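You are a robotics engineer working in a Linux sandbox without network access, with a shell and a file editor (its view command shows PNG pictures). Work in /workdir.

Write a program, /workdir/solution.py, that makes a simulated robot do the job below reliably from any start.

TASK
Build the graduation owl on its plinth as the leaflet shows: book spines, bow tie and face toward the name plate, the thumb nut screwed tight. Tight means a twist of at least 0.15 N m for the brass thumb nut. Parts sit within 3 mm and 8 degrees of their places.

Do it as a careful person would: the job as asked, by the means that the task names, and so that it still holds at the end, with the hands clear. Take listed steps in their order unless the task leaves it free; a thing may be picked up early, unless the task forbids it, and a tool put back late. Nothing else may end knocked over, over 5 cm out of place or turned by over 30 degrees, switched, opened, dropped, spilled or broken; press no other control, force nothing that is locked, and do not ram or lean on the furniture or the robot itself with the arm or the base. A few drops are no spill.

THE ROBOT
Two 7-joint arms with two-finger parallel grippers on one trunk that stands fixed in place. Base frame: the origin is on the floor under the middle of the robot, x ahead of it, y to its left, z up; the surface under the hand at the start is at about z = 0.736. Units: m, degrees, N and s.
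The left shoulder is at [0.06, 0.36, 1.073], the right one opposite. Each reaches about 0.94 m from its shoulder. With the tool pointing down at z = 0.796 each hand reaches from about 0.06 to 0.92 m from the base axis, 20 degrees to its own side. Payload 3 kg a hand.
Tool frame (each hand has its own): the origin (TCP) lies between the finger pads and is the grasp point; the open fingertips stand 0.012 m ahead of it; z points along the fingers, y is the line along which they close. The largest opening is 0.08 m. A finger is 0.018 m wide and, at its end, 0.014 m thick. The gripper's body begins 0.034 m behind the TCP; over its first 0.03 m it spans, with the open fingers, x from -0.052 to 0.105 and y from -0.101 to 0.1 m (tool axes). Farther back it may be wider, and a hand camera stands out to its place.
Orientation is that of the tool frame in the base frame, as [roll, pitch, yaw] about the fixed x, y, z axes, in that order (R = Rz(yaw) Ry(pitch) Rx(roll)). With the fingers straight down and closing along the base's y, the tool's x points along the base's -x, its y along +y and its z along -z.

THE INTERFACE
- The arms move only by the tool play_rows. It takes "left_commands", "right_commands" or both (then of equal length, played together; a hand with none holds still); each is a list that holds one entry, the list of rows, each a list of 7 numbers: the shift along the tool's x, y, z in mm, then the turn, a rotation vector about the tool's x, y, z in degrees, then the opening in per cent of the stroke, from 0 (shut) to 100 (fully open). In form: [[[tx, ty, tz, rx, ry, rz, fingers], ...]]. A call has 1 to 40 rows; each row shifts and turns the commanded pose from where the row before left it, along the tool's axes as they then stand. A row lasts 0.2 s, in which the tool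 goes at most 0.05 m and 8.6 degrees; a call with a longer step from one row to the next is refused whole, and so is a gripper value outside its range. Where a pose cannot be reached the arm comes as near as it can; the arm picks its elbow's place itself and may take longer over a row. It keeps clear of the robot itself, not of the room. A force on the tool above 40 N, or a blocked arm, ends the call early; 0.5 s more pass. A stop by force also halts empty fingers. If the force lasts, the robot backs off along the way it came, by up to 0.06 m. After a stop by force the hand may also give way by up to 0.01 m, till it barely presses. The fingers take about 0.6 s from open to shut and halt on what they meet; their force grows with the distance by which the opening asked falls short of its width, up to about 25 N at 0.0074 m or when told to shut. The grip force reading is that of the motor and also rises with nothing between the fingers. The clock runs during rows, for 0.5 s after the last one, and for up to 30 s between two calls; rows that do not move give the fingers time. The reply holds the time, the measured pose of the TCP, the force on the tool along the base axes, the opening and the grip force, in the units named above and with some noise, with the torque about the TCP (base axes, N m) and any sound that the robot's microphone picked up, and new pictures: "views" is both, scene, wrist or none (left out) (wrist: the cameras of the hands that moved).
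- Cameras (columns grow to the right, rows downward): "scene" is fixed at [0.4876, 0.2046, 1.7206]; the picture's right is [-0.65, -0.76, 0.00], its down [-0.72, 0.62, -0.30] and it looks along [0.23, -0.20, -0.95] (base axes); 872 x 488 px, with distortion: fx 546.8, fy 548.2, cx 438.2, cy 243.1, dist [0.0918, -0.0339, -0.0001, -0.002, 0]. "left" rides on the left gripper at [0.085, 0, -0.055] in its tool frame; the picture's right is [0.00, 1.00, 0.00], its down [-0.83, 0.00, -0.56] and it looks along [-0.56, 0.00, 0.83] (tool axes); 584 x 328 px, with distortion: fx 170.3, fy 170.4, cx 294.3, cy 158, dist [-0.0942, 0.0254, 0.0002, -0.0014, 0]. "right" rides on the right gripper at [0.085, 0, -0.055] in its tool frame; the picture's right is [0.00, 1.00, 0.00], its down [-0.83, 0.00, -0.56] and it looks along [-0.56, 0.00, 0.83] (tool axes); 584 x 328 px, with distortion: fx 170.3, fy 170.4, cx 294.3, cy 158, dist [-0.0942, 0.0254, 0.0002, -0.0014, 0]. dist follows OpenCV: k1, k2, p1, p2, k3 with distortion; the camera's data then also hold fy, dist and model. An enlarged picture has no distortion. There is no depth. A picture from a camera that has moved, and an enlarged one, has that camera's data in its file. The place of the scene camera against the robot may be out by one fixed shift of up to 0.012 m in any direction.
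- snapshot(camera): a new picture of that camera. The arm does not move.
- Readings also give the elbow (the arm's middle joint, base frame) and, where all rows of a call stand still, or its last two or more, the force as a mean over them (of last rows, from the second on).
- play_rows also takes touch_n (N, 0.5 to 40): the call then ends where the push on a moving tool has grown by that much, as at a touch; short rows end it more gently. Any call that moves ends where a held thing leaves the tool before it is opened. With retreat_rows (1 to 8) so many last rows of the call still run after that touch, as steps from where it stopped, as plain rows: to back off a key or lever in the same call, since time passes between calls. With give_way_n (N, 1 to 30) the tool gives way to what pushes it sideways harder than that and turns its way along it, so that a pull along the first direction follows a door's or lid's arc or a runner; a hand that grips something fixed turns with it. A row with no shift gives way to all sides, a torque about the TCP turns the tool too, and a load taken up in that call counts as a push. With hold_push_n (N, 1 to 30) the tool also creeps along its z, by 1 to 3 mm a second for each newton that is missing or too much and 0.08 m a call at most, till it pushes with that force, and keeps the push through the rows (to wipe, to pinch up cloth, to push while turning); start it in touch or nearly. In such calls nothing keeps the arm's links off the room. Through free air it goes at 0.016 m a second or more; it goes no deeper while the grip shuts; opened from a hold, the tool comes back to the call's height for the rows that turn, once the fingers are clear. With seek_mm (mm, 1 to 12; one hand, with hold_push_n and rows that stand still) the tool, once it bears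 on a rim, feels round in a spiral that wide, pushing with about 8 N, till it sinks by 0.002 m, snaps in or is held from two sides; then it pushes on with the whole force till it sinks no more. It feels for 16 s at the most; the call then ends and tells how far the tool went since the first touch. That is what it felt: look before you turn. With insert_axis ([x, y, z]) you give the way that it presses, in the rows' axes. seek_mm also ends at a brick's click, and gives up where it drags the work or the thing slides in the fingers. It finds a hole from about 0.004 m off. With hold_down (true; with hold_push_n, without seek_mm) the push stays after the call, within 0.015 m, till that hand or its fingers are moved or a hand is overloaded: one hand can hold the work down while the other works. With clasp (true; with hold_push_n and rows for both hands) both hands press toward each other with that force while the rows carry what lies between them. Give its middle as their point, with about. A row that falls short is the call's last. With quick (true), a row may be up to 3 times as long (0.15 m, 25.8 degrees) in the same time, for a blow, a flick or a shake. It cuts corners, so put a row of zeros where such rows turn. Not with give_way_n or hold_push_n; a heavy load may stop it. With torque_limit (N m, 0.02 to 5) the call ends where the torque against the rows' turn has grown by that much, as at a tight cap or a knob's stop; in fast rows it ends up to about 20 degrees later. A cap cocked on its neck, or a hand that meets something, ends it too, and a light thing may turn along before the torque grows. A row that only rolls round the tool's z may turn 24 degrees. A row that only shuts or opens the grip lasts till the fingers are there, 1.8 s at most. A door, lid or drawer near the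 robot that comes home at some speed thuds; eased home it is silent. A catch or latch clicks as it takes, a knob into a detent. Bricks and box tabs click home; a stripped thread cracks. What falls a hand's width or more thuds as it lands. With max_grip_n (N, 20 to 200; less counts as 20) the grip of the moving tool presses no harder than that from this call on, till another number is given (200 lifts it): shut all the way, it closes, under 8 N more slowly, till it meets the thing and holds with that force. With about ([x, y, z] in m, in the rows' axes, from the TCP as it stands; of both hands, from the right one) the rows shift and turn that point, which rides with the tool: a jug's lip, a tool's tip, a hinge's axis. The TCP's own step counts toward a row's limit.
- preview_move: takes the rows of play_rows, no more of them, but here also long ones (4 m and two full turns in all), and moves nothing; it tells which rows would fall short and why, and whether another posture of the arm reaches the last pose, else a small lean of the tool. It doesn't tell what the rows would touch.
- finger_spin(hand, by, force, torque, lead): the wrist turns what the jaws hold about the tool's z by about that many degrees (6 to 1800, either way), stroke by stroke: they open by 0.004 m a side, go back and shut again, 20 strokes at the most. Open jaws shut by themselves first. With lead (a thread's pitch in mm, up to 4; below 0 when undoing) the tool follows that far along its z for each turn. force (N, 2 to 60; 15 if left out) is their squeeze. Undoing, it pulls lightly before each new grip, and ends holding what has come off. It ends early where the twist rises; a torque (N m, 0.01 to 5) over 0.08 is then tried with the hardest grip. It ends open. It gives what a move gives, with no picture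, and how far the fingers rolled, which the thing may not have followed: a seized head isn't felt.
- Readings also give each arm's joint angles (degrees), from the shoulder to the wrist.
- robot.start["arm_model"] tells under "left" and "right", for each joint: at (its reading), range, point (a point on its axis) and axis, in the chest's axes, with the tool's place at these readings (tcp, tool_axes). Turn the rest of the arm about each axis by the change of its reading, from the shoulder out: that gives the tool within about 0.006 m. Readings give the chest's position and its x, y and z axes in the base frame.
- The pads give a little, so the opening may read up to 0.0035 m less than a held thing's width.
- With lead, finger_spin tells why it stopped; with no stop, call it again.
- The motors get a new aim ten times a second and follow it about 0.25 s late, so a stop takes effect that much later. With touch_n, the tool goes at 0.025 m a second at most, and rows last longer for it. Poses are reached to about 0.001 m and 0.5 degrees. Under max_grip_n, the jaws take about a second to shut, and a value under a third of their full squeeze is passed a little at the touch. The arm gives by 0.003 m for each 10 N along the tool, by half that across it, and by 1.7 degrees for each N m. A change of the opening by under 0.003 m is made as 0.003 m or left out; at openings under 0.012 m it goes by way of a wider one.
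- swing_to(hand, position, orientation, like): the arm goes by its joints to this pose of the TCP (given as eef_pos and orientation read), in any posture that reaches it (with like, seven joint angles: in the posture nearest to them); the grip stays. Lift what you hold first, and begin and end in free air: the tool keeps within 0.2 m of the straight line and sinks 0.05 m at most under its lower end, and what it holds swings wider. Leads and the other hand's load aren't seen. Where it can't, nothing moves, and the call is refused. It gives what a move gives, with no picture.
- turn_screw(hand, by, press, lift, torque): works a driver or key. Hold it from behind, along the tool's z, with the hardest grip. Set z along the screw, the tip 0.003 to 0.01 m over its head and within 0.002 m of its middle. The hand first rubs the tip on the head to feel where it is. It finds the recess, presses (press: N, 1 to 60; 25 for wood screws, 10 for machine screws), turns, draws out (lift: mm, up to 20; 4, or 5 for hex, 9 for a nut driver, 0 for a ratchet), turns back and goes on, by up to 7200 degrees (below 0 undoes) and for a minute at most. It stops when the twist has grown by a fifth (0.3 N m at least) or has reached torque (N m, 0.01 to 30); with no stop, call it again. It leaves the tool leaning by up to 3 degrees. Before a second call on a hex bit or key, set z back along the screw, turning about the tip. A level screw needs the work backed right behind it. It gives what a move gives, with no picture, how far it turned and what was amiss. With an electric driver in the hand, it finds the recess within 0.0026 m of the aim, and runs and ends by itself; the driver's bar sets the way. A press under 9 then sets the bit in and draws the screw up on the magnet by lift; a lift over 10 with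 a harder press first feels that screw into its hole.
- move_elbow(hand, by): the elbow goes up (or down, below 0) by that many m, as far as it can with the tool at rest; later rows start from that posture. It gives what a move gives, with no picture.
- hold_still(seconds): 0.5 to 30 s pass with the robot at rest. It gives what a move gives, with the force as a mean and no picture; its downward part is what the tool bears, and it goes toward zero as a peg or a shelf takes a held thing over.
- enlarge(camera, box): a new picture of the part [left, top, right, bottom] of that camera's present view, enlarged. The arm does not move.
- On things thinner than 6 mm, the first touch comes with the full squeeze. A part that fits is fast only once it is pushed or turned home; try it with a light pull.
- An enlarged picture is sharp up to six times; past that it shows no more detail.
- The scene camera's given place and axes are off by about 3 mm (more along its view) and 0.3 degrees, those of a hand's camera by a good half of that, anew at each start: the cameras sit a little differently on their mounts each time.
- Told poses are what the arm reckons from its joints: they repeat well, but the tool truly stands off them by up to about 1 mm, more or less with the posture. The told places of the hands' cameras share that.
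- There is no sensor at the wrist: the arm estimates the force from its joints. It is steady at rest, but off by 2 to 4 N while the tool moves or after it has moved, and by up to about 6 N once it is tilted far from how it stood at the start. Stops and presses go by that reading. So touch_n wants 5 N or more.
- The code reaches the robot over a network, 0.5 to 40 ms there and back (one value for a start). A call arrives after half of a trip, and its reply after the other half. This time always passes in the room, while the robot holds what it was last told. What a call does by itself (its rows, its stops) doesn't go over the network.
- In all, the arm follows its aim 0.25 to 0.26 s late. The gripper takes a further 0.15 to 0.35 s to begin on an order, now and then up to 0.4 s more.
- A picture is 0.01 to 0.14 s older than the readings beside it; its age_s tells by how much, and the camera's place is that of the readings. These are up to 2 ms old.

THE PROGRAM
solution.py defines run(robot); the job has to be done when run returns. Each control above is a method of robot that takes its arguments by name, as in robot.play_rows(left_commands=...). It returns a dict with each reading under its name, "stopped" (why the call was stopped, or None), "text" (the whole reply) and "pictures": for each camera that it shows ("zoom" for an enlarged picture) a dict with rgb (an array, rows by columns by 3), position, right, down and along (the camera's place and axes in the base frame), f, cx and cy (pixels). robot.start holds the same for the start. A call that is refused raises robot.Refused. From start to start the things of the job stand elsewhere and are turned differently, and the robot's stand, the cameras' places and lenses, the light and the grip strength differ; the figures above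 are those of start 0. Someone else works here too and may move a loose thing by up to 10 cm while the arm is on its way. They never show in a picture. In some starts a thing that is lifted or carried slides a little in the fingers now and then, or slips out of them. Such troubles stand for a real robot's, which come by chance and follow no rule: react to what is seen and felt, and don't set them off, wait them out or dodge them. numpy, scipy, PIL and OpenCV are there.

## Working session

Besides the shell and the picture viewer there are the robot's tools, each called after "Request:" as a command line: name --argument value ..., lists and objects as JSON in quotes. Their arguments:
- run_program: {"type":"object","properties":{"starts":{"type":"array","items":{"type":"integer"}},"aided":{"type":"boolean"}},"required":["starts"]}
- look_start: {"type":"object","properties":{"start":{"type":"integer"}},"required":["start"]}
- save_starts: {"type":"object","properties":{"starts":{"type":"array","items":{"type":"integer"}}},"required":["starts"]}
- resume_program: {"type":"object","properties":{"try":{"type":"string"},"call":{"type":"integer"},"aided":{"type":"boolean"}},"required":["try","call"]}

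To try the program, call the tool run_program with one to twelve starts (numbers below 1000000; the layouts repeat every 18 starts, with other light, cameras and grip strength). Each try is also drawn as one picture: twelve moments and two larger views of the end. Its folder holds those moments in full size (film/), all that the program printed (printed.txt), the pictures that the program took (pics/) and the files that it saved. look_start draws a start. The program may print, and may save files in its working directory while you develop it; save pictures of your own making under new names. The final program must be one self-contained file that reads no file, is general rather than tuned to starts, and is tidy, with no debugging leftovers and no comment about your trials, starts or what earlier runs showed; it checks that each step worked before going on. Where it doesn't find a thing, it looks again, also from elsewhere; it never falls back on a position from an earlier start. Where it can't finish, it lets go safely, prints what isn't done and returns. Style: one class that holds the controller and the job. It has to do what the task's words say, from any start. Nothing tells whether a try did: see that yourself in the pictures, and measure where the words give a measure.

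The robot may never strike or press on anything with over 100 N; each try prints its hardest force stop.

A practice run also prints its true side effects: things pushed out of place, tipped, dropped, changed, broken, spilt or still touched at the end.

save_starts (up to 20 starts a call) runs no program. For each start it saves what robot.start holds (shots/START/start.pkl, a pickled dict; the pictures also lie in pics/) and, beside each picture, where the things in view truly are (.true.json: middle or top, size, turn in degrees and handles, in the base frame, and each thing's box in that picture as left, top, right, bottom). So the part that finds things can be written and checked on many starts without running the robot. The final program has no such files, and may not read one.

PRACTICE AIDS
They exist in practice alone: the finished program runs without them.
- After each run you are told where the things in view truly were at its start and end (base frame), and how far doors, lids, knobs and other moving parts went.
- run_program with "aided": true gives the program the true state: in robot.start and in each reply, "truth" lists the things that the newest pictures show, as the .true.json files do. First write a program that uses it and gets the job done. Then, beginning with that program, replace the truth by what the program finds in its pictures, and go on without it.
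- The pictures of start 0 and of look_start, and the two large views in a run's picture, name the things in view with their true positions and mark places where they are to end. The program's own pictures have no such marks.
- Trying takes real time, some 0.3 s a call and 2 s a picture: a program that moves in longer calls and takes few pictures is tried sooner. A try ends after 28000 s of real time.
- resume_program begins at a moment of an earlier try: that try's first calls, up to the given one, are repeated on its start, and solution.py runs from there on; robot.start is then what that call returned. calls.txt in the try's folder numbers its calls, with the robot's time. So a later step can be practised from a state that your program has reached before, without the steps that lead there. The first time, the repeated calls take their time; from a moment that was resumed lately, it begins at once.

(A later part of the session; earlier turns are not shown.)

View /workdir/tmp/m.jpg

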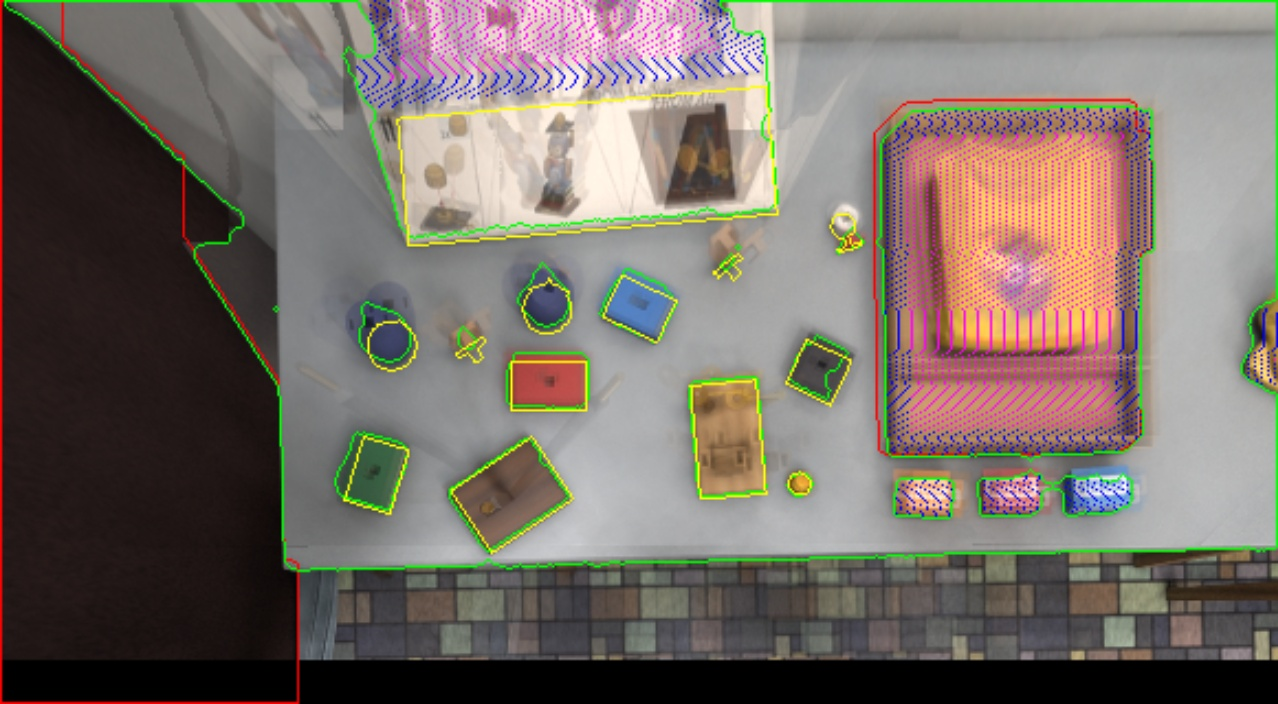

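```bash
cd /workdir; cat build.sh; wc -l src/*.py; cat src/a_geom.py src/b_view.py
```

```text
cd /workdir && cat src/[a-z]_*.py > owl.py
   333 src/a_geom.py
    80 src/b_view.py
   180 src/c_see.py
   157 src/d_find.py
   277 src/e_plan.py
   981 src/f_job.py
  2008 total
"""Builds the graduation owl on its plinth.

Every thing is a union of painted convex solids. The hand cameras find the things by
their colours and measure them by their edges; a planner picks grips, with regrips where
they are needed; each part is measured in the hand, set down and checked in its place.
Poses are 4 x 4 matrices in metres; shapes are written in millimetres, angles in degrees.
"""
import itertools
from collections import Counter
from contextlib import suppress
from functools import lru_cache
from types import SimpleNamespace as Record

import cv2
import numpy as np
from numpy.linalg import inv, norm
from scipy import ndimage
from scipy.spatial import ConvexHull
from scipy.spatial.transform import Rotation

MM = 1e-3
X, Y, Z = np.eye(3)
HANDS = ("left", "right")
POST, SLOT = 197, 17  # height of the post; a wing's slot from the body's middle
TAB, BRIDGE = -15.5, 43.6  # a wing's tab from its plate; height of the underside of its bridge

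# Hue and its spread, least and most saturation, least and most brightness (the table's is 1).
COLOURS = {
    "red": (1, 9, 0.28, 1, 0.1, 9), "green": (136, 18, 0.16, 0.8, 0.1, 9),
    "blue": (213, 8, 0.28, 0.9, 0.1, 9), "pages": (40, 14, 0.12, 0.33, 0.15, 9),
    "indigo": (233, 10, 0.21, 0.6, 0.08, 9), "belly": (229, 14, 0.1, 0.24, 0.4, 9),
    "orange": (31, 7, 0.5, 0.9, 0.2, 9), "eye": (27, 16, 0.1, 0.5, 0.05, 9),
    "tan": (26, 6, 0.24, 0.55, 0.2, 9), "white": (40, 999, 0, 0.13, 0.6, 9),
    "black": (0, 999, 0, 0.22, 0.14, 0.7), "brass": (40, 8, 0.5, 1, 0.08, 9),
    "yellow": (43, 10, 0.48, 1, 0.2, 9), "brown": (20, 8, 0.17, 0.58, 0.12, 0.95),
    "plate": (41, 7, 0.35, 0.9, 0.12, 9), "wood": (31, 6, 0.28, 0.66, 0.3, 9),
    "pad": (0, 999, 0, 0.3, 0, 0.45), "steel": (0, 999, 0, 0.15, 0.45, 9),
    "table": (0, 999, 0, 0.1, 0.5, 9), "hole": (0, 1, 9, 9, 9, 9), "any": (0, 1, 9, 9, 9, 9),
}
PAINT = {name: number for number, name in enumerate(COLOURS)}
PALETTE = np.array(list(COLOURS.values()), np.float32)
GLARE = PALETTE * np.float32([1, 1.4, 0.5, 1, 0.5, 1.6])  # the same, allowing for sheen and shade close up
GLARE[PAINT["black"], 4:] = 0, 9  # black may be pitch dark, or shine as brightly as the table


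# ---------------------------------------------------------------- poses

def shift(x=0.0, y=0.0, z=0.0):
    pose = np.eye(4)
    pose[:3, 3] = x, y, z
    return pose


def at(x=0.0, y=0.0, z=0.0):
    """A shift in millimetres."""
    return shift(x * MM, y * MM, z * MM)


def turn(axis, degrees=1.0):
    pose = np.eye(4)
    pose[:3, :3] = cv2.Rodrigues(np.radians(degrees) * np.asarray(axis, float))[0]
    return pose


def rotvec(pose):
    return Rotation.from_matrix(pose[..., :3, :3]).as_rotvec(degrees=True)


def gap(a, b):
    """Distance and angle between two poses."""
    cosine = ((a[..., :3, :3] * b[..., :3, :3]).sum((-1, -2)) - 1) / 2
    return (norm(a[..., :3, 3] - b[..., :3, 3], axis=-1),
            np.degrees(np.arccos(np.clip(cosine, -1, 1))))


def near(a, b, distance, degrees):
    way, angle = gap(a, b)
    return (way < distance) & (angle < degrees)


def blend(a, b, share):
    pose = a @ turn(rotvec(inv(a) @ b), share)
    pose[:3, 3] += share * (b[:3, 3] - a[:3, 3])
    return pose


def placed(pose, points):
    return points @ np.swapaxes(pose[..., :3, :3], -1, -2) + pose[..., None, :3, 3]


def unit(vectors):
    return vectors / np.sqrt(dot(vectors, vectors) + 1e-24)[..., None]


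def dot(a, b):
    return np.einsum("...i,...i", a, b)


def cross(a, b, ahead=np.array([1, 2, 0])):
    return (a * b.take(ahead, -1) - a.take(ahead, -1) * b).take(ahead, -1)


def level(pose):
    """The nearest upright pose."""
    return shift(*pose[:3, 3]) @ turn(Z, np.degrees(np.arctan2(pose[1, 0], pose[0, 0])))


# ---------------------------------------------------------------- shapes

def box(x, y, z):
    """Corners of a box; each side is a half width or a (low, high) pair."""
    return np.array(list(itertools.product(*[s if np.ndim(s) else (-s, s) for s in (x, y, z)])), float)


def lathe(profile, sides=24):
    """Points of a solid of revolution about z, from (radius, height) pairs."""
    angles = np.arange(sides) * 2 * np.pi / sides
    return np.array([(r * np.cos(a), r * np.sin(a), z) for r, z in profile for a in angles])


def solid(paint, points, pitch=1.5):
    """A convex solid: its planes, points all over its skin and, every pitch (0: none), a point on
    its edges with the edge's direction and the normals of the faces that meet there."""
    points = np.asarray(points, float) * MM
    hull = ConvexHull(points)
    faces, rim = hull.equations, []
    for face, (corners, neighbours) in enumerate(zip(hull.simplices, hull.neighbors)):
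        for k, other in enumerate(neighbours):
            if pitch and other > face and faces[face, :3] @ faces[other, :3] < 0.9999:
                a, b = points[np.delete(corners, k)]
                count = int(round(norm(b - a) / (pitch * MM)))
                rim += [(a + (b - a) * (i + 0.5) / count, unit(b - a), faces[face, :3], faces[other, :3])
                        for i in range(count)]
    skin, spacing = [], np.clip(np.ptp(points, axis=0).max() / 25, 2.5 * MM, 7 * MM)
    for corners in points[hull.simplices]:
        count = int(norm(corners - np.roll(corners, 1, 0), axis=1).max() / spacing) + 1
        i, j = np.tril_indices(count + 1)
        skin.append(np.c_[count - i, i - j, j] @ corners / count)
    planes = faces[np.unique(faces.round(5) + 0.0, axis=0, return_index=True)[1]]
    return Record(paint=PAINT[paint], corners=points[hull.vertices], planes=planes,
                  rim=np.reshape(rim, (-1, 4, 3)), skin=np.vstack(skin), volume=hull.volume)


def shape(*solids):
    corners = np.vstack([s.corners for s in solids])
    middle = (corners.min(0) + corners.max(0)) / 2
    return Record(solids=solids, corners=corners[ConvexHull(corners).vertices], middle=middle,
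                  radius=norm(corners - middle, axis=1).max(),
                  planes=np.vstack([s.planes for s in solids]).astype(np.float32),
                  ends=np.cumsum([0] + [len(s.planes) for s in solids]),
                  rim=np.vstack([s.rim for s in solids]), skin=np.vstack([s.skin for s in solids]))


def bore(height):
    """The square hole for the post, drawn as a plug."""
    return solid("hole", box(5.33, 5.33, (-0.05, height + 0.05)), 0.7)


def book_shape(paint, x, y):
    return shape(solid(paint, box(x, y, (14, 16))), solid(paint, box(x, y, (0, 2)), 4),
                 solid(paint, box(x, (-y, 2.7 - y), (2, 14))),
                 solid("pages", box(x - 1.5, (2.7 - y, y - 1.5), (2, 14)), 0), bore(16))


def body_shape():
    profile = [(20.5, 0), (24.9, 7), (26.8, 16), (27.5, 26), (26.3, 40), (23.1, 52)]
    radii, heights = np.transpose(profile)
    x, z = (lathe([(1, 0), (0.7, 0), (0.35, 0)], 16)[:, :2] * (18.8, 21.6) + (0, 26)).T
    belly = np.c_[x, -np.sqrt((np.interp(z, heights, radii) + 0.7) ** 2 - x ** 2), z]
    return shape(solid("indigo", lathe(profile, 32), 2), solid("belly", belly, 4), bore(52),
                 *[solid("orange", box(4.5, (-27, -18), (0, 5)) + 8.5 * side * X, 0) for side in (1, -1)],
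                 *[solid("hole", box(1.8, 5.3, (50, 52.05)) + SLOT * side * X, 0.7) for side in (1, -1)])


def head_shape():
    profile = [(19, 0), (25.2, 6), (27.4, 14), (27.5, 24), (26, 33), (20.1, 40)]
    eye = lathe([(11.5, -21), (11.5, -28.3)], 16)[:, [0, 2, 1]] + 22 * Z
    return shape(solid("indigo", lathe(profile, 32), 2), bore(40),
                 *[solid("eye", placed(turn(Z, 24 * side), eye), 3) for side in (1, -1)],
                 solid("orange", [(-4, -26, 15), (4, -26, 15), (0, -26, 8), (0, -34, 12)], 0))


def wing_shape():
    half = np.array([(2.1, 0.2), (11.9, 10.4), (17.9, 29.4), (13.5, 44.6), (10.5, 46.5)])
    outline = np.vstack([half, half * (-1, 1)])
    bevel = (outline - (0, 23)) * (0.953, 0.964) + (0, 23)
    plate = [(side * x, y, z) for side in (1, -1) for x, edge in ((2.6, outline), (3.4, bevel)) for y, z in edge]
    tab = np.vstack([box(1.5, 5, (32.6, BRIDGE)), box(0.9, 4.4, (29.5, 29.5))]) + TAB * X
    return shape(solid("tan", plate, 1), solid("tan", box((TAB - 1.5, -3.4), 5, (BRIDGE, 46.3)), 0.7),
                 solid("tan", tab, 0.7))


def collar_shape():
    loop = np.vstack([box((2.9, 2.9), (-27.5, -23.7), (3.9, 8.1)), box((14, 14), (-27.5, -23.7), (0, 12))])
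    return shape(solid("red", box(2.9, (-28.4, -13.3), (3.4, 8.6))), bore(12),
                 solid("white", lathe([(13.6, 0), (13.6, 12)], 32)),
                 *[solid("red", loop * (side, 1, 1)) for side in (1, -1)])


def board_shape():
    return shape(solid("black", box(27.9, 27.9, (12, 16))), solid("black", lathe([(18.5, 0), (18.5, 12)]), 3),
                 bore(16))


def tassel_shape():
    return shape(solid("brass", lathe([(10.4, 0), (10.4, 6)]), 1),
                 solid("any", lathe([(3.5, -0.05), (3.5, 6.05)], 16), 1),
                 solid("yellow", lathe([(2, 10), (2, 43)], 12)[:, [2, 1, 0]] + 3 * Z),
                 solid("yellow", lathe([(3, -5), (5.1, 3), (1.5, 5.5)], 12) + 46.5 * X, 3),
                 solid("yellow", lathe([(5.1, -26), (5.5, -9), (3, -5)], 12) + 46.5 * X, 3))


def plinth_shape():
    return shape(solid("brown", box(54.7, 42.1, (0, 14)), 3), solid("plate", box(30, (-43, -42), (1.5, 12)), 0),
                 solid("any", box(5, 5, (14, 176)), 3),
                 solid("any", np.vstack([box(5, 5, (176, 176)), box(2.8, 2.8, (180, 180))]), 1),
                 solid("brass", lathe([(2.95, 180), (2.95, 195.6), (2, POST)], 16), 0.7))


def stand_shape():
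    towers = [np.array((SLOT * side, -30, 0)) for side in (1, -1)]
    return shape(solid("wood", box(37.3, 64.6, (0, 8.5)), 3), solid("wood", box(22.5, (-41.8, -18.2), (8.5, 40)), 3),
                 solid("wood", lathe([(8.9, 8.5), (8.9, 46)], 16) + (-20, 35, 0), 3),
                 *[solid("wood", box(5.95, 9.4, (40, 58)) + tower, 1) for tower in towers],
                 *[solid("any", box(2.9, 6.3, (57, 58.05)) + tower, 1) for tower in towers])


def leaflet_shape():
    return shape(solid("any", np.vstack([box(210, (0, 2), (0, 0)), box(210, (143, 145), (262, 262))]), 0))


@lru_cache(None)
def hand_shape(opening):
    """The gripper with its camera in the tool's axes, for an opening in millimetres."""
    y = opening / 2
    pad = box(9.5, (y, y + 14.5), (-6.5, 12))
    finger = np.vstack([box(10.5, (y + 8, y + 16), (-6, -6)), box(10.5, (y + 12, y + 26), (-34, -22))])
    pieces = [piece * (1, side, 1) for piece in (pad, finger) for side in (1, -1)] + [
        np.vstack([box(18, 102, (-34, -34)), box(29, 106, (-111, -100))]), box((-52, -28), 17, (-82, -46)),
        [(x, s, -z) for x, z in ((75, 63), (96, 51.5), (111, 70), (91, 83)) for s in (-14, 14)],
        np.vstack([box((25, 25), 6, (-104, -91)), box((80, 80), 6, (-82, -71))]),
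        lathe([(46, -111), (50, -160), (50, -265)], 12), box(22, (-95, -40), (-150, -112))]
    return shape(*[solid("any", piece, 0) for piece in pieces])


@lru_cache(None)
def fingers_shape(opening):
    """As much of the gripper as its own camera sees."""
    return shape(*hand_shape(opening).solids[:5])


def pad_shape(opening):
    """The faces of the two fingertips that the hand's camera sees, by which it is calibrated."""
    y = opening / 2
    form = shape(*[solid(paint, box((0, 9.8), (y + a, y + b), (-6.4, 9.1)) * (1, side, 1), 0.5)
                   for side in (1, -1) for paint, a, b in (("pad", 0, 9.3), ("steel", 9.3, 14.2))])
    x, across, z = form.rim[:, 0].T / MM
    form.rim = form.rim[(x > 9.7) & (abs(across) > y + 2) & (z > -5)]
    return form


def matter(form):
    """The solids of a shape that are no holes, the largest first."""
    return sorted((piece for piece in form.solids if piece.paint < PAINT["hole"]), key=lambda piece: -piece.volume)


def centre_of(form):
    return np.average([piece.corners.mean(0) for piece in matter(form)], 0, [piece.volume for piece in matter(form)])


def toppled(form, ups):
    """Which way is up, in a shape's axes, once it has fallen over from each of some attitudes."""
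    corners = form.corners - centre_of(form)
    for _ in range(200):
        foot = corners[(ups @ corners.T).argmin(1)]
        ups = unit(ups + 0.03 * unit(foot - ups * dot(foot, ups)[:, None]))
    return ups


def resting_poses(form):
    """The ways in which a shape can lie on a table at height zero, the upright one first."""
    centre, faces = centre_of(form), ConvexHull(form.corners).equations
    height = -(faces @ np.r_[centre, 1])
    feet = centre + faces[:, :3] * height[:, None]
    stable = (feet @ faces[:, :3].T + faces[:, 3]).max(1) < 1e-6
    downs = [-Z]
    for down in faces[stable][np.argsort(height[stable]), :3]:
        if max(np.dot(downs, down)) < 0.9:
            downs.append(down)
    poses = [turn(unit(cross(down, -Z) + 1e-6 * Y), np.degrees(np.arccos(-down[2]))) for down in downs]
    return [shift(z=-placed(pose, form.corners)[:, 2].min()) @ pose for pose in poses]


def cast(things, origin, rays):
    """Casts rays at (shape, pose) pairs: how far each gets, in its own length, and the paint
    (-1: nothing) and the normal that it meets."""
    reach = np.full(len(rays), np.inf)
    paint, normal = np.full(len(rays), -1), np.zeros((len(rays), 3))
    for form, pose in things:
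        start, ways = (origin - pose[:3, 3]) @ pose[:3, :3], rays @ pose[:3, :3]
        along = unit(ways) @ (form.middle - start)
        close = np.flatnonzero(norm(form.middle - start) ** 2 - along ** 2 < form.radius ** 2)
        if not len(close):
            continue
        slope = form.planes[:, :3] @ ways[close].T.astype(np.float32) + np.float32(1e-12)
        meet = -(form.planes @ np.r_[start, 1]).astype(np.float32)[:, None] / slope
        enter, leave = np.where(slope < 0, meet, 0), np.where(slope < 0, np.inf, meet)
        for piece, a, b in zip(form.solids, form.ends, form.ends[1:]):
            first = enter[a:b].max(0)
            hit = np.flatnonzero((first > 0) & (first < leave[a:b].min(0)) & (first < reach[close]))
            reach[close[hit]], paint[close[hit]] = first[hit], piece.paint
            normal[close[hit]] = piece.planes[enter[a:b, hit].argmax(0), :3] @ pose[:3, :3].T
    return reach, paint, normal


SHAPES = {
    "leaflet": leaflet_shape(), "plinth": plinth_shape(), "stand": stand_shape(),
    "red book": book_shape("red", 42, 27.9), "green book": book_shape("green", 38, 26.9),
    "blue book": book_shape("blue", 34, 25.9), "body": body_shape(), "head": head_shape(),
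    "mortarboard": board_shape(), "tassel": tassel_shape(),
    "nut": shape(solid("brass", lathe([(12.45, 0), (12.45, 10.9), (8.95, 14.9)]), 1)),
    "collar": collar_shape(), "wing": wing_shape(),
}
SHAPES["second wing"] = SHAPES["wing"]
FIXTURES = ("leaflet", "plinth", "stand")
RESTS = {name: [np.eye(4)] if name in FIXTURES else resting_poses(form) for name, form in SHAPES.items()}
LOOK_ALIKE = {"plinth": 180, "red book": 180, "green book": 180, "blue book": 180, "body": 180, "head": 90}
SYMMETRY = {"mortarboard": 90, "nut": 15}
PEG = at(-20, 35, 46)  # the tassel's place on the stand

CELL = 2.5 * MM
GRID = np.dstack(np.mgrid[0.35:1.15:CELL, -0.65:0.8:CELL])
FAINT, FOUND, SURE = 0.55, 0.75, 1.05  # grades of a fit


# ---------------------------------------------------------------- pictures

def lens(picture, rays):
    """Pixels of a camera's whole, distorted picture for rays in the camera's axes."""
    x, y = rays[..., 0] / rays[..., 2], rays[..., 1] / rays[..., 2]
    k1, k2, p1, p2, k3 = picture.get("dist", np.zeros(5))
    r2 = x * x + y * y
    radial = 1 + r2 * (k1 + r2 * (k2 + r2 * k3))
    x, y = (x * radial + 2 * p1 * x * y + p2 * (r2 + 2 * x * x),
            y * radial + 2 * p2 * x * y + p1 * (r2 + 2 * y * y))
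    return np.stack([picture["f"] * x + picture["cx"], picture.get("fy", picture["f"]) * y + picture["cy"]], -1)


def sample(image, pixels):
    """Values of an image at an array of pixel positions; zero outside of it."""
    grid = pixels.reshape(-1, pixels.shape[-2], 2).astype(np.float32)
    return cv2.remap(image, grid, None, cv2.INTER_LINEAR).reshape(pixels.shape[:-1] + image.shape[2:])


def unclipped(rgb):
    """Gives back some of their red to warm colours that are overexposed."""
    red, green, blue = np.moveaxis(np.float32(rgb), -1, 0)
    clipped = (red > max(215, 0.93 * np.percentile(red, 99.9))) & (green > 1.07 * blue)
    return np.dstack([np.maximum(red, clipped * (green + 0.85 * (green - blue))), green, blue])


def panorama(whole, tiles=()):
    """A camera's whole picture without distortion, sharpened by enlarged tiles of it."""
    f = 360 if tiles else 170
    size, centre = (int(3.9 * f), int(1.75 * f)), np.array([1.95, 0.98]) * f
    v, u = np.mgrid[:size[1], :size[0]].astype(np.float32)
    rays = np.stack([u - centre[0], v - centre[1], np.full_like(u, f)], -1).astype(np.float32)
    plain = unclipped(sample(whole["rgb"], lens(whole, rays)))
    total, weight = plain * 1e-3, np.full(u.shape, 1e-3, np.float32)
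    for tile in tiles:
        scale = f / tile["f"]
        warp = np.c_[np.eye(2) * scale, centre - scale * np.array([tile["cx"], tile["cy"]])]
        rgb = cv2.warpAffine(unclipped(tile["rgb"]), warp, size, borderMode=cv2.BORDER_REPLICATE)
        share = cv2.warpAffine(np.outer(*map(np.bartlett, tile["rgb"].shape[:2])).astype(np.float32), warp, size)
        fair = (share[::4, ::4] > 0) & (rgb[::4, ::4].max(-1) < 245)
        if fair.any():
            gain = np.median((plain[::4, ::4][fair] + 1) / (rgb[::4, ::4][fair] + np.float32(1)), axis=0)
            total += rgb * (share[..., None] * gain)
            weight += share
    return dict(whole, rgb=total / weight[..., None], f=f, cx=centre[0], cy=centre[1])


def make_view(picture, offset=0.0, screens=(), tint=None, palette=PALETTE):
    """A picture without distortion, scaled so that the grey of the table is 1. offset corrects the
    camera's place, screens are (shape, pose) pairs in front of it, tint is its usual colour cast."""
    rgb = np.asarray(picture["rgb"], np.float32)
    some = cv2.blur(rgb, (3, 3))[::4, ::4].reshape(-1, 3) + 1
    chroma = np.log(some[:, ::2] / some[:, 1:2])
    usable = (some.min(1) > 45) & (some.max(1) < 250)
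    windows = (0.25, 0.15, 0.1, 0.06, 0.06) if tint is None else (0.08, 0.06)
    tint, grey = np.array([-0.03, 0.03]) if tint is None else tint, 190
    for window in windows:
        plain = usable & (norm(chroma - tint, axis=1) < window)
        if plain.mean() > 0.03:
            tint, grey = np.median(chroma[plain], axis=0), np.median(some[plain, 1])
    white = np.float32(grey * np.exp([tint[0], 0, tint[1]]))
    return Record(rgb=rgb / white, tint=tint, position=np.add(picture["position"], offset), f=picture["f"],
                  axes=np.array([picture[k] for k in ("right", "down", "along")]),
                  centre=np.array([picture["cx"], picture["cy"]]), size=np.array(rgb.shape[1::-1]),
                  screens=list(screens), palette=palette, maps={})


def project(view, points):
    local = (points - view.position) @ view.axes.T
    return local[..., :2] / np.maximum(local[..., 2:], 1e-3) * view.f + view.centre


def rays_at(view, pixels):
    return np.c_[(pixels - view.centre) / view.f, np.ones(len(pixels))] @ view.axes


def within(view, pixels, margin=1):
    return ((pixels > margin) & (pixels < view.size - 1 - margin)).all(-1)
```

```bash
cd /workdir; cat src/e_plan.py
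```

```text
# ---------------------------------------------------------------- reach and clearance

DOWN = turn(Y, 180)  # fingers down, the camera toward -x
SIDE = {"left": 1, "right": -1}
OTHER = {"left": "right", "right": "left"}
HIGH = 1.04  # a height of the tool that clears all that stands on the table
SWAY = 0.045  # how far the forearm may be from where it would be with the elbow up
NEAREST_WALL = 0.55  # the room is free at least this far to the left
PARK = {hand: shift(0.41, 0.38 * SIDE[hand], HIGH) @ DOWN for hand in HANDS}
PALM = shape(*hand_shape(0).solids[4:])
FOREARM = shape(solid("any", np.vstack([lathe([(50, -115), (50, 115)], 8)[:, [0, 2, 1]], lathe([(58, -390)], 8)]), 0))


def forearm_pose(shoulder, tools):
    """Where the forearm of an arm with its elbow up is for tool poses: at the wrist, y along
    the wrist's hinge and z pointing away from the elbow."""
    upper, lower = 0.3266, 0.3928
    axis = tools[..., :3, 2]
    hub = tools[..., :3, 3] - 0.207 * axis - shoulder
    hinge = unit(cross(Z, hub))
    for _ in range(6):
        wrist = hub - 0.088 * unit(cross(axis, hinge))
        span, plane = norm(wrist, axis=-1), unit(cross(Z, wrist))
        dip = np.arccos(np.clip((span ** 2 + lower ** 2 - upper ** 2) / (2 * span * lower), -1, 1)) + 0.2116
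        along = unit(wrist) * np.cos(dip)[..., None] + unit(cross(plane, wrist)) * np.sin(dip)[..., None]
        straight = np.clip(dot(along, axis), 0, 1)[..., None] ** 2  # near a straight wrist the elbow helps out
        hinge = unit(cross(along, axis) + 0.8 * straight * plane + 0.3 * hinge)
    poses, across = np.array(tools), unit(cross(hinge, along))
    poses[..., :3, :] = np.stack([across, cross(along, across), along, wrist + shoulder], -1)
    return poses


def crowding(hand, joints, wall):
    """How near joints are to the other hand at rest or to a wall on the left; over 1 is too near."""
    apart = norm(joints[..., :2] - PARK[OTHER[hand]][:2, 3], axis=-1)
    wall = np.maximum(NEAREST_WALL, wall - 0.14 * abs(0.8 - joints[..., 0]))  # it may run askew
    return np.maximum((0.45 - apart) / 0.17, (joints[..., 1] + 0.18 - wall) / 0.06)


def strain(hand, shoulder, tools, wall):
    """How hard tool poses are for an arm: 0 is easy, infinite is out of reach or crowded."""
    arm = forearm_pose(shoulder, tools)
    hinge, along, wrist = (arm[..., :3, k] for k in (1, 2, 3))
    axis, point = tools[..., :3, 2], tools[..., :3, 3]
    span, out = norm(wrist - shoulder, axis=-1), unit(cross(axis, hinge))
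    twist = np.degrees(np.arccos(np.clip(dot(hinge, unit(cross(Z, wrist - shoulder))), -1, 1)))
    flex = np.degrees(np.arctan2(dot(cross(along, axis), hinge), dot(along, axis)))
    roll = SIDE[hand] * np.degrees(np.arctan2(-dot(tools[..., :3, 1], out), -dot(tools[..., :3, 0], out)))
    joints = np.array([point - 0.06 * axis, point - 0.207 * axis, wrist])
    used = [(span - 0.64) / 0.074, (0.4 - span) / 0.12, (twist - 45) / 85, (abs(flex - 73) - 48) / 50,
            (abs((roll + 225) % 360 - 180) - 120) / 36, crowding(hand, joints, wall).max(0), 20 * axis[..., 2]]
    used = np.maximum(used, 0)
    cocked = np.maximum(axis[..., 2] - along[..., 2] + 0.05, 0) * np.maximum(dot(along, axis), 0)
    flat = np.maximum(axis[..., 2] + 0.55, 0)
    return np.where(used.max(0) < 1, (2 * used ** 3 + 6 * used ** 12).sum(0) + 9 * cocked + 40 * flat ** 2, np.inf)


def kinematics(model, angles):
    """The tool's pose, and a point and the axis of each joint, for joint angles; in the chest's axes."""
    link, points, axes = np.eye(4), [], []
    for point, axis, angle in zip(np.array(model["point"]), np.array(model["axis"]), angles - model["at"]):
        points.append(link[:3, :3] @ point + link[:3, 3])
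        axes.append(link[:3, :3] @ axis)
        link = link @ shift(*point) @ turn(axis, angle) @ shift(*-point)
    tool = shift(*model["tcp"])
    tool[:3, :3] = np.transpose(model["tool_axes"])
    return link @ tool, np.array(points), np.array(axes)


def rehearse(model, angles, way):
    """Follows tool poses with the least motion of the joints, as the arm does. Gives, for each pose,
    the miss, how near (in degrees) each joint is to its end, and the place of the elbow."""
    angles, (low, high) = np.array(angles, float), np.transpose(model["range"])
    misses, spare, elbows = [], [], []
    for goal in way:
        for _ in range(3):
            tool, points, axes = kinematics(model, angles)
            rates = np.r_[cross(axes, tool[:3, 3] - points).T, 0.3 * axes.T]
            miss = np.r_[goal[:3, 3] - tool[:3, 3], 0.3 * np.radians(rotvec(goal @ inv(tool)))]
            angles += np.degrees(rates.T @ np.linalg.solve(rates @ rates.T + 2e-4 * np.eye(6), miss))
        misses.append(norm(miss))
        spare.append(np.minimum(angles - low, high - angles))
        elbows.append(points[3])
    return np.array(misses), np.array(spare), np.array(elbows)


def tilt_of(tool):
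    """The turn about a level axis that leans the tool from straight down, as a rotation vector."""
    return unit(cross(-Z, tool[:3, 2])) * np.degrees(np.arccos(np.clip(-tool[2, 2], -1, 1)))


def swings(start, goal):
    """The two straight ways between tool poses, spinning one way round or the other, in small steps."""
    first, last = tilt_of(start), tilt_of(goal)
    upright = turn(-first) @ shift(*-start[:3, 3]) @ start
    short = rotvec(turn(-last) @ goal @ inv(upright))[2]
    for spin in (short, short - np.copysign(360, short)):
        count = 2 * int(max(gap(start, goal)[0] / 0.04, np.hypot(spin, norm(last - first)) / 7.5) + 1)
        yield np.array([shift(*(start[:3, 3] + s * (goal[:3, 3] - start[:3, 3]))) @ turn(first + s * (last - first))
                        @ turn(Z, s * spin) @ upright for s in np.linspace(0, 1, count + 1)])


def summit(things):
    """The highest point of (shape, pose) pairs over each small patch of the table."""
    points = np.vstack([placed(pose, form.skin) for form, pose in things])
    points = points[np.argsort(-points[:, 2])]
    return points[np.unique(np.round(points[:, :2] / (2 * MM)) @ (1, 4096), return_index=True)[1]]


def rise_needed(things, cloud, floor, margin):
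    """How far (shape, pose) pairs have to go up (below 0: may go down) to stay above a floor and
    above a cloud of points, keeping a margin."""
    need = -np.inf
    for form, pose in things:
        corners = placed(pose, form.corners)
        need = max(need, floor + margin - corners[:, 2].min())
        nearby = under(cloud, corners, margin)
        for piece in form.solids:
            points = under(nearby, placed(pose, piece.corners), margin)
            if len(points):
                normals = piece.planes[:, :3] @ pose[:3, :3].T
                slope = normals[:, 2:] + 1e-9
                meet = (normals @ (points - pose[:3, 3]).T + piece.planes[:, 3:] - margin) / slope
                first, last = meet[slope[:, 0] > 0].max(0), meet[slope[:, 0] < 0].min(0)
                need = last.max(where=last > first, initial=need)
    return need


def under(cloud, corners, margin):
    low, high = corners.min(0) - margin, corners.max(0) + margin
    x, y = cloud[:, 0], cloud[:, 1]
    return cloud[(x > low[0]) & (x < high[0]) & (y > low[1]) & (y < high[1])]


# ---------------------------------------------------------------- grips and seats

def grip(yaw, lean, height, width, out=0.0, ahead=3.0, cost=0.0, skew=np.eye(4)):
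    """A grip on a part. The fingers close along the part's y, turned by yaw, on a point at that
    height, out from its axis and ahead of the TCP. They lean about that line (above 0: the
    camera goes up). Opened, they clear its width."""
    pose = at(z=height) @ skew @ turn(Z, yaw) @ at(out) @ DOWN @ turn(Y, lean) @ at(z=-ahead)
    return Record(pose=pose, width=width, cost=cost + 2 * (lean < -20))


def grips_for(name):
    leans = (-70, -50, -32, -18, 0, 20, 35, 43, 50, 70)
    if "book" in name:
        length, width = np.ptp(SHAPES[name].corners, axis=0)[:2] / MM
        sides = [(0, width, 31, 0, 0), (90, length, 17, 3, 1)][:1 + (length < 77)]
        return [grip(yaw + half, lean, 8, span, out, ahead, cost) for yaw, span, end, ahead, cost in sides
                for half in (0, 180) for lean in leans for out in (-end, 0, end) if out * lean >= 0]
    if name == "body":
        return [grip(yaw, lean, 30, 55, 0, 4, abs(lean) / 100) for yaw in range(0, 360, 20) for lean in leans]
    if name == "head":
        return [grip(yaw + half, lean, 22, 56, 0, 4, 2 * (abs(yaw) > 20) + abs(lean) / 100)
                for half in (90, 270) for yaw in (0, 16, -16, 60, -60) for lean in leans]
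    if name == "collar":
        return [grip(yaw, lean, 6, 42, cost=3, skew=at(y=-7.4)) for yaw in (0, 180) for lean in leans] + [
            grip(yaw + half, lean, 6, 27.2) for half in (90, 270) for yaw in range(-28, 29, 14) for lean in leans]
    if name == "mortarboard":
        return [grip(yaw, lean, 14, 56, out, cost=abs(lean) / 100) for yaw in range(0, 360, 90) for lean in leans
                for out in (-17, 0, 17) if out * lean > 0 or not out]
    if name == "tassel":
        return [grip(yaw + half, lean, 3, 20.8, -0.15 * np.sign(lean) * max(0, 45 - abs(lean)),
                     cost=min(abs(lean) / 15, 5) + abs(yaw) / 100) for half in (0, 180)
                for yaw in (0, 20, -20, 40, -40) for lean in range(-75, 76, 15)]
    if name == "nut":
        return [grip(yaw, lean, 5, 25) for yaw in range(0, 360, 15) for lean in leans]
    if name == "plinth":
        return [grip(yaw, lean, height, width, 0, 2, cost + abs(lean) / 30) for yaw in range(0, 360, 90)
                for lean in (-40, -20, 0, 20, 40) for height, width, cost in ((168, 10, 0), (178, 10, 15), (194, 5, 30))]
    skews = [(np.eye(4), 0)] + [(turn(axis, 15), 3) for axis in (X, -X, Z, -Z)]
    return [grip(yaw, lean, 29.4, 36, out * (abs(lean) > 30), 4, cost, skew)
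            for yaw, out in ((0, 2), (180, -2)) for lean in range(-114, 121, 12) for skew, cost in skews]


def clear_of_table(name, grips):
    """The grips, and raised copies of those whose fingertips would touch the table as the part rests on it."""
    keep, ups = (1.5 if name == "tassel" or "wing" in name else 2.5) * MM, np.array(RESTS[name])[:, 2]
    for grip in grips:
        tips = placed(grip.pose, box(9.5, grip.width / 2, (-6.5, 12)) * MM)
        lifts = np.maximum(0, keep - (tips @ ups[:, :3].T).min(0) - ups[:, 3])
        _, tilted, steep = (ups[:, :3] @ grip.pose[:3, :3]).T
        offered = (steep < -0.55) & (abs(tilted) < 0.1)
        for lift in {tuple(lift) for lift in (lifts[:, None] * ups[:, :3] + 0.0)[offered]} or [(0, 0, 0)]:
            yield Record(pose=shift(*lift) @ grip.pose, width=grip.width, cost=grip.cost)


GRIPS = {name: list(clear_of_table(name, grips_for(name))) for name in SHAPES if name not in ("leaflet", "stand")}
HOOKS = [turn(Z, yaw) @ at(SLOT - TAB, 0, -BRIDGE) for yaw in (0, 180)]  # wings in a pair of slots
SEATS = {  # the parts' places on the plinth, in the leaflet's order
    "red book": [at(z=14)], "green book": [at(z=30)], "blue book": [at(z=46)], "body": [at(z=62)],
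    "wing": [at(z=114) @ hook for hook in HOOKS], "second wing": [at(z=114) @ hook for hook in HOOKS],
    "collar": [at(z=114)], "head": [at(z=126)],
    "mortarboard": [at(z=166) @ turn(Z, yaw) for yaw in range(0, 360, 90)],
    "tassel": [at(z=182) @ turn(Z, -20)],
    "nut": [at(z=188) @ turn(Z, yaw) for yaw in range(0, 360, 30)],
}
FALLS = dict.fromkeys(("wing", "second wing", "tassel", "nut"), 0.3)  # the fall in mm that costs 1, else 3
PLAY = {"wing": 10, "second wing": 10, "nut": 20}  # by how many degrees a seated part may seem to be off, else 7
REGRIP = 7  # what it costs to put a thing down and grip it anew
OWL = {name: seats[name == "second wing"] for name, seats in SEATS.items()}


def owl_shape(built):
    """The plinth with some parts as one shape, without the faint edges between the books."""
    return shape(*[solid(list(PAINT)[piece.paint], placed(pose, piece.corners) / MM,
                         3 if len(piece.rim) and "book" not in name else 0)
                   for name, pose in {"plinth": np.eye(4), **built}.items() for piece in SHAPES[name].solids])


@lru_cache(None)
def seating_grips(name):
    """The grips by which a part can be taken all the way to its place on the owl."""
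    before = list(OWL)[:list(OWL).index(name)]
    cloud = summit([(SHAPES["plinth"], np.eye(4))] + [(SHAPES[part], OWL[part]) for part in before])
    return [grip for grip in GRIPS[name] if (name != "nut" or grip.pose[2, 2] < -0.999) and all(
        rise_needed([(hand_shape(min(80, round(grip.width + extra))), OWL[name] @ grip.pose)], cloud, 0, MM)
        < 2 * FALLS.get(name, 3) * MM for extra in (0, 12))]


def landings(name, in_hand):
    """Tool poses in which a held part may be let go just over the origin, and what each costs.
    It is to come to lie as nearly upright as it can; a wing, with its tab down."""
    form, wanted = SHAPES[name], X if "wing" in name else Z
    tools = np.array([DOWN @ turn(Y, lean) for lean in range(-48, 67, 3)])
    parts = tools @ in_hand
    own, hands = placed(parts, form.corners)[..., 2].min(1), placed(tools, hand_shape(80).corners)[..., 2].min(1)
    fall = np.maximum(own - hands + 2 * MM, 0)
    tools[:, :3, 3] = np.c_[-placed(parts, form.middle[None])[:, 0, :2], fall - own]
    ends = toppled(form, parts[:, 2, :3])
    askew = ndimage.maximum_filter1d(np.arccos(0.9999 * ends @ wanted), 5)
    return tools, 20 * askew + 6 * norm(ends - parts[:, 2, :3], axis=1) + fall / (2 * MM)


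def makeshift_grips(name, pose, table):
    """Grips straight across a part as it lies, for when no proper grip will do. They cost by how
    squarely the fingers meet it and by how well it can be laid down again."""
    skin = placed(pose, SHAPES[name].skin)
    for piece, yaw, lean in itertools.product(matter(SHAPES[name])[:2], range(0, 360, 10), (-34, -15, 10, 35, 51)):
        centre = placed(pose, piece.corners).mean(0)
        lowest = table - placed(DOWN @ turn(Y, lean), box(9.5, 0, 12) * MM)[:, 2].min() + 2 * MM
        frame = shift(*centre[:2], max(lowest, centre[2] + 2 * MM, skin[:, 2].max() - 22 * MM + abs(lean) * MM / 5))
        frame = frame @ turn(Z, yaw)
        x, y, z = placed(inv(frame @ DOWN @ turn(Y, lean)), skin).T / MM
        across, inner = (y[(abs(x) < half) & (abs(z - 2.5) < 9.5)] for half in (9.5, 5))
        if len(inner) and 4 < np.ptp(across) < 70:
            made = grip(0, lean, 0, np.ptp(across), 0, 0, skew=inv(pose) @ frame @ at(y=(across.min() + across.max()) / 2))
            made.cost += 2 * (made.width - np.ptp(inner)) + landings(name, inv(made.pose))[1].min()
            yield made


def slips_over(form, place, grip):
    """Whether the open hand can come down to a grip, and go up from it, without meeting the thing itself."""
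    jaws = hand_shape(min(80, round(grip.width + 8)))
    return rise_needed([(jaws, place @ grip.pose)], placed(place, form.skin), 0, 0.5 * MM) <= 0


def cheapest_route(first, stops, last, gripping):
    """The cheapest chain of grips from a start over up to three stops to an end. first holds a cost
    for each grip, stops and last a row of them for each place. Gives the cost and, for each
    move, the grip and the place at which it ends."""
    holding, links = [first], []
    for _ in range(3 if len(stops) else 0):
        arrive = holding[-1] + stops
        leave = arrive.min(1)[:, None] + stops + gripping + REGRIP
        holding.append(leave.min(0))
        links.append((arrive.argmin(1), leave.argmin(0)))
    totals = np.array(holding)[:, None] + last
    moves, end, choice = np.unravel_index(totals.argmin(), totals.shape)
    route = [(choice, end)]
    for came_with, came_from in reversed(links[:moves]):
        stop = came_from[route[0][0]]
        route.insert(0, (came_with[stop], stop))
    return totals.min(), route
```

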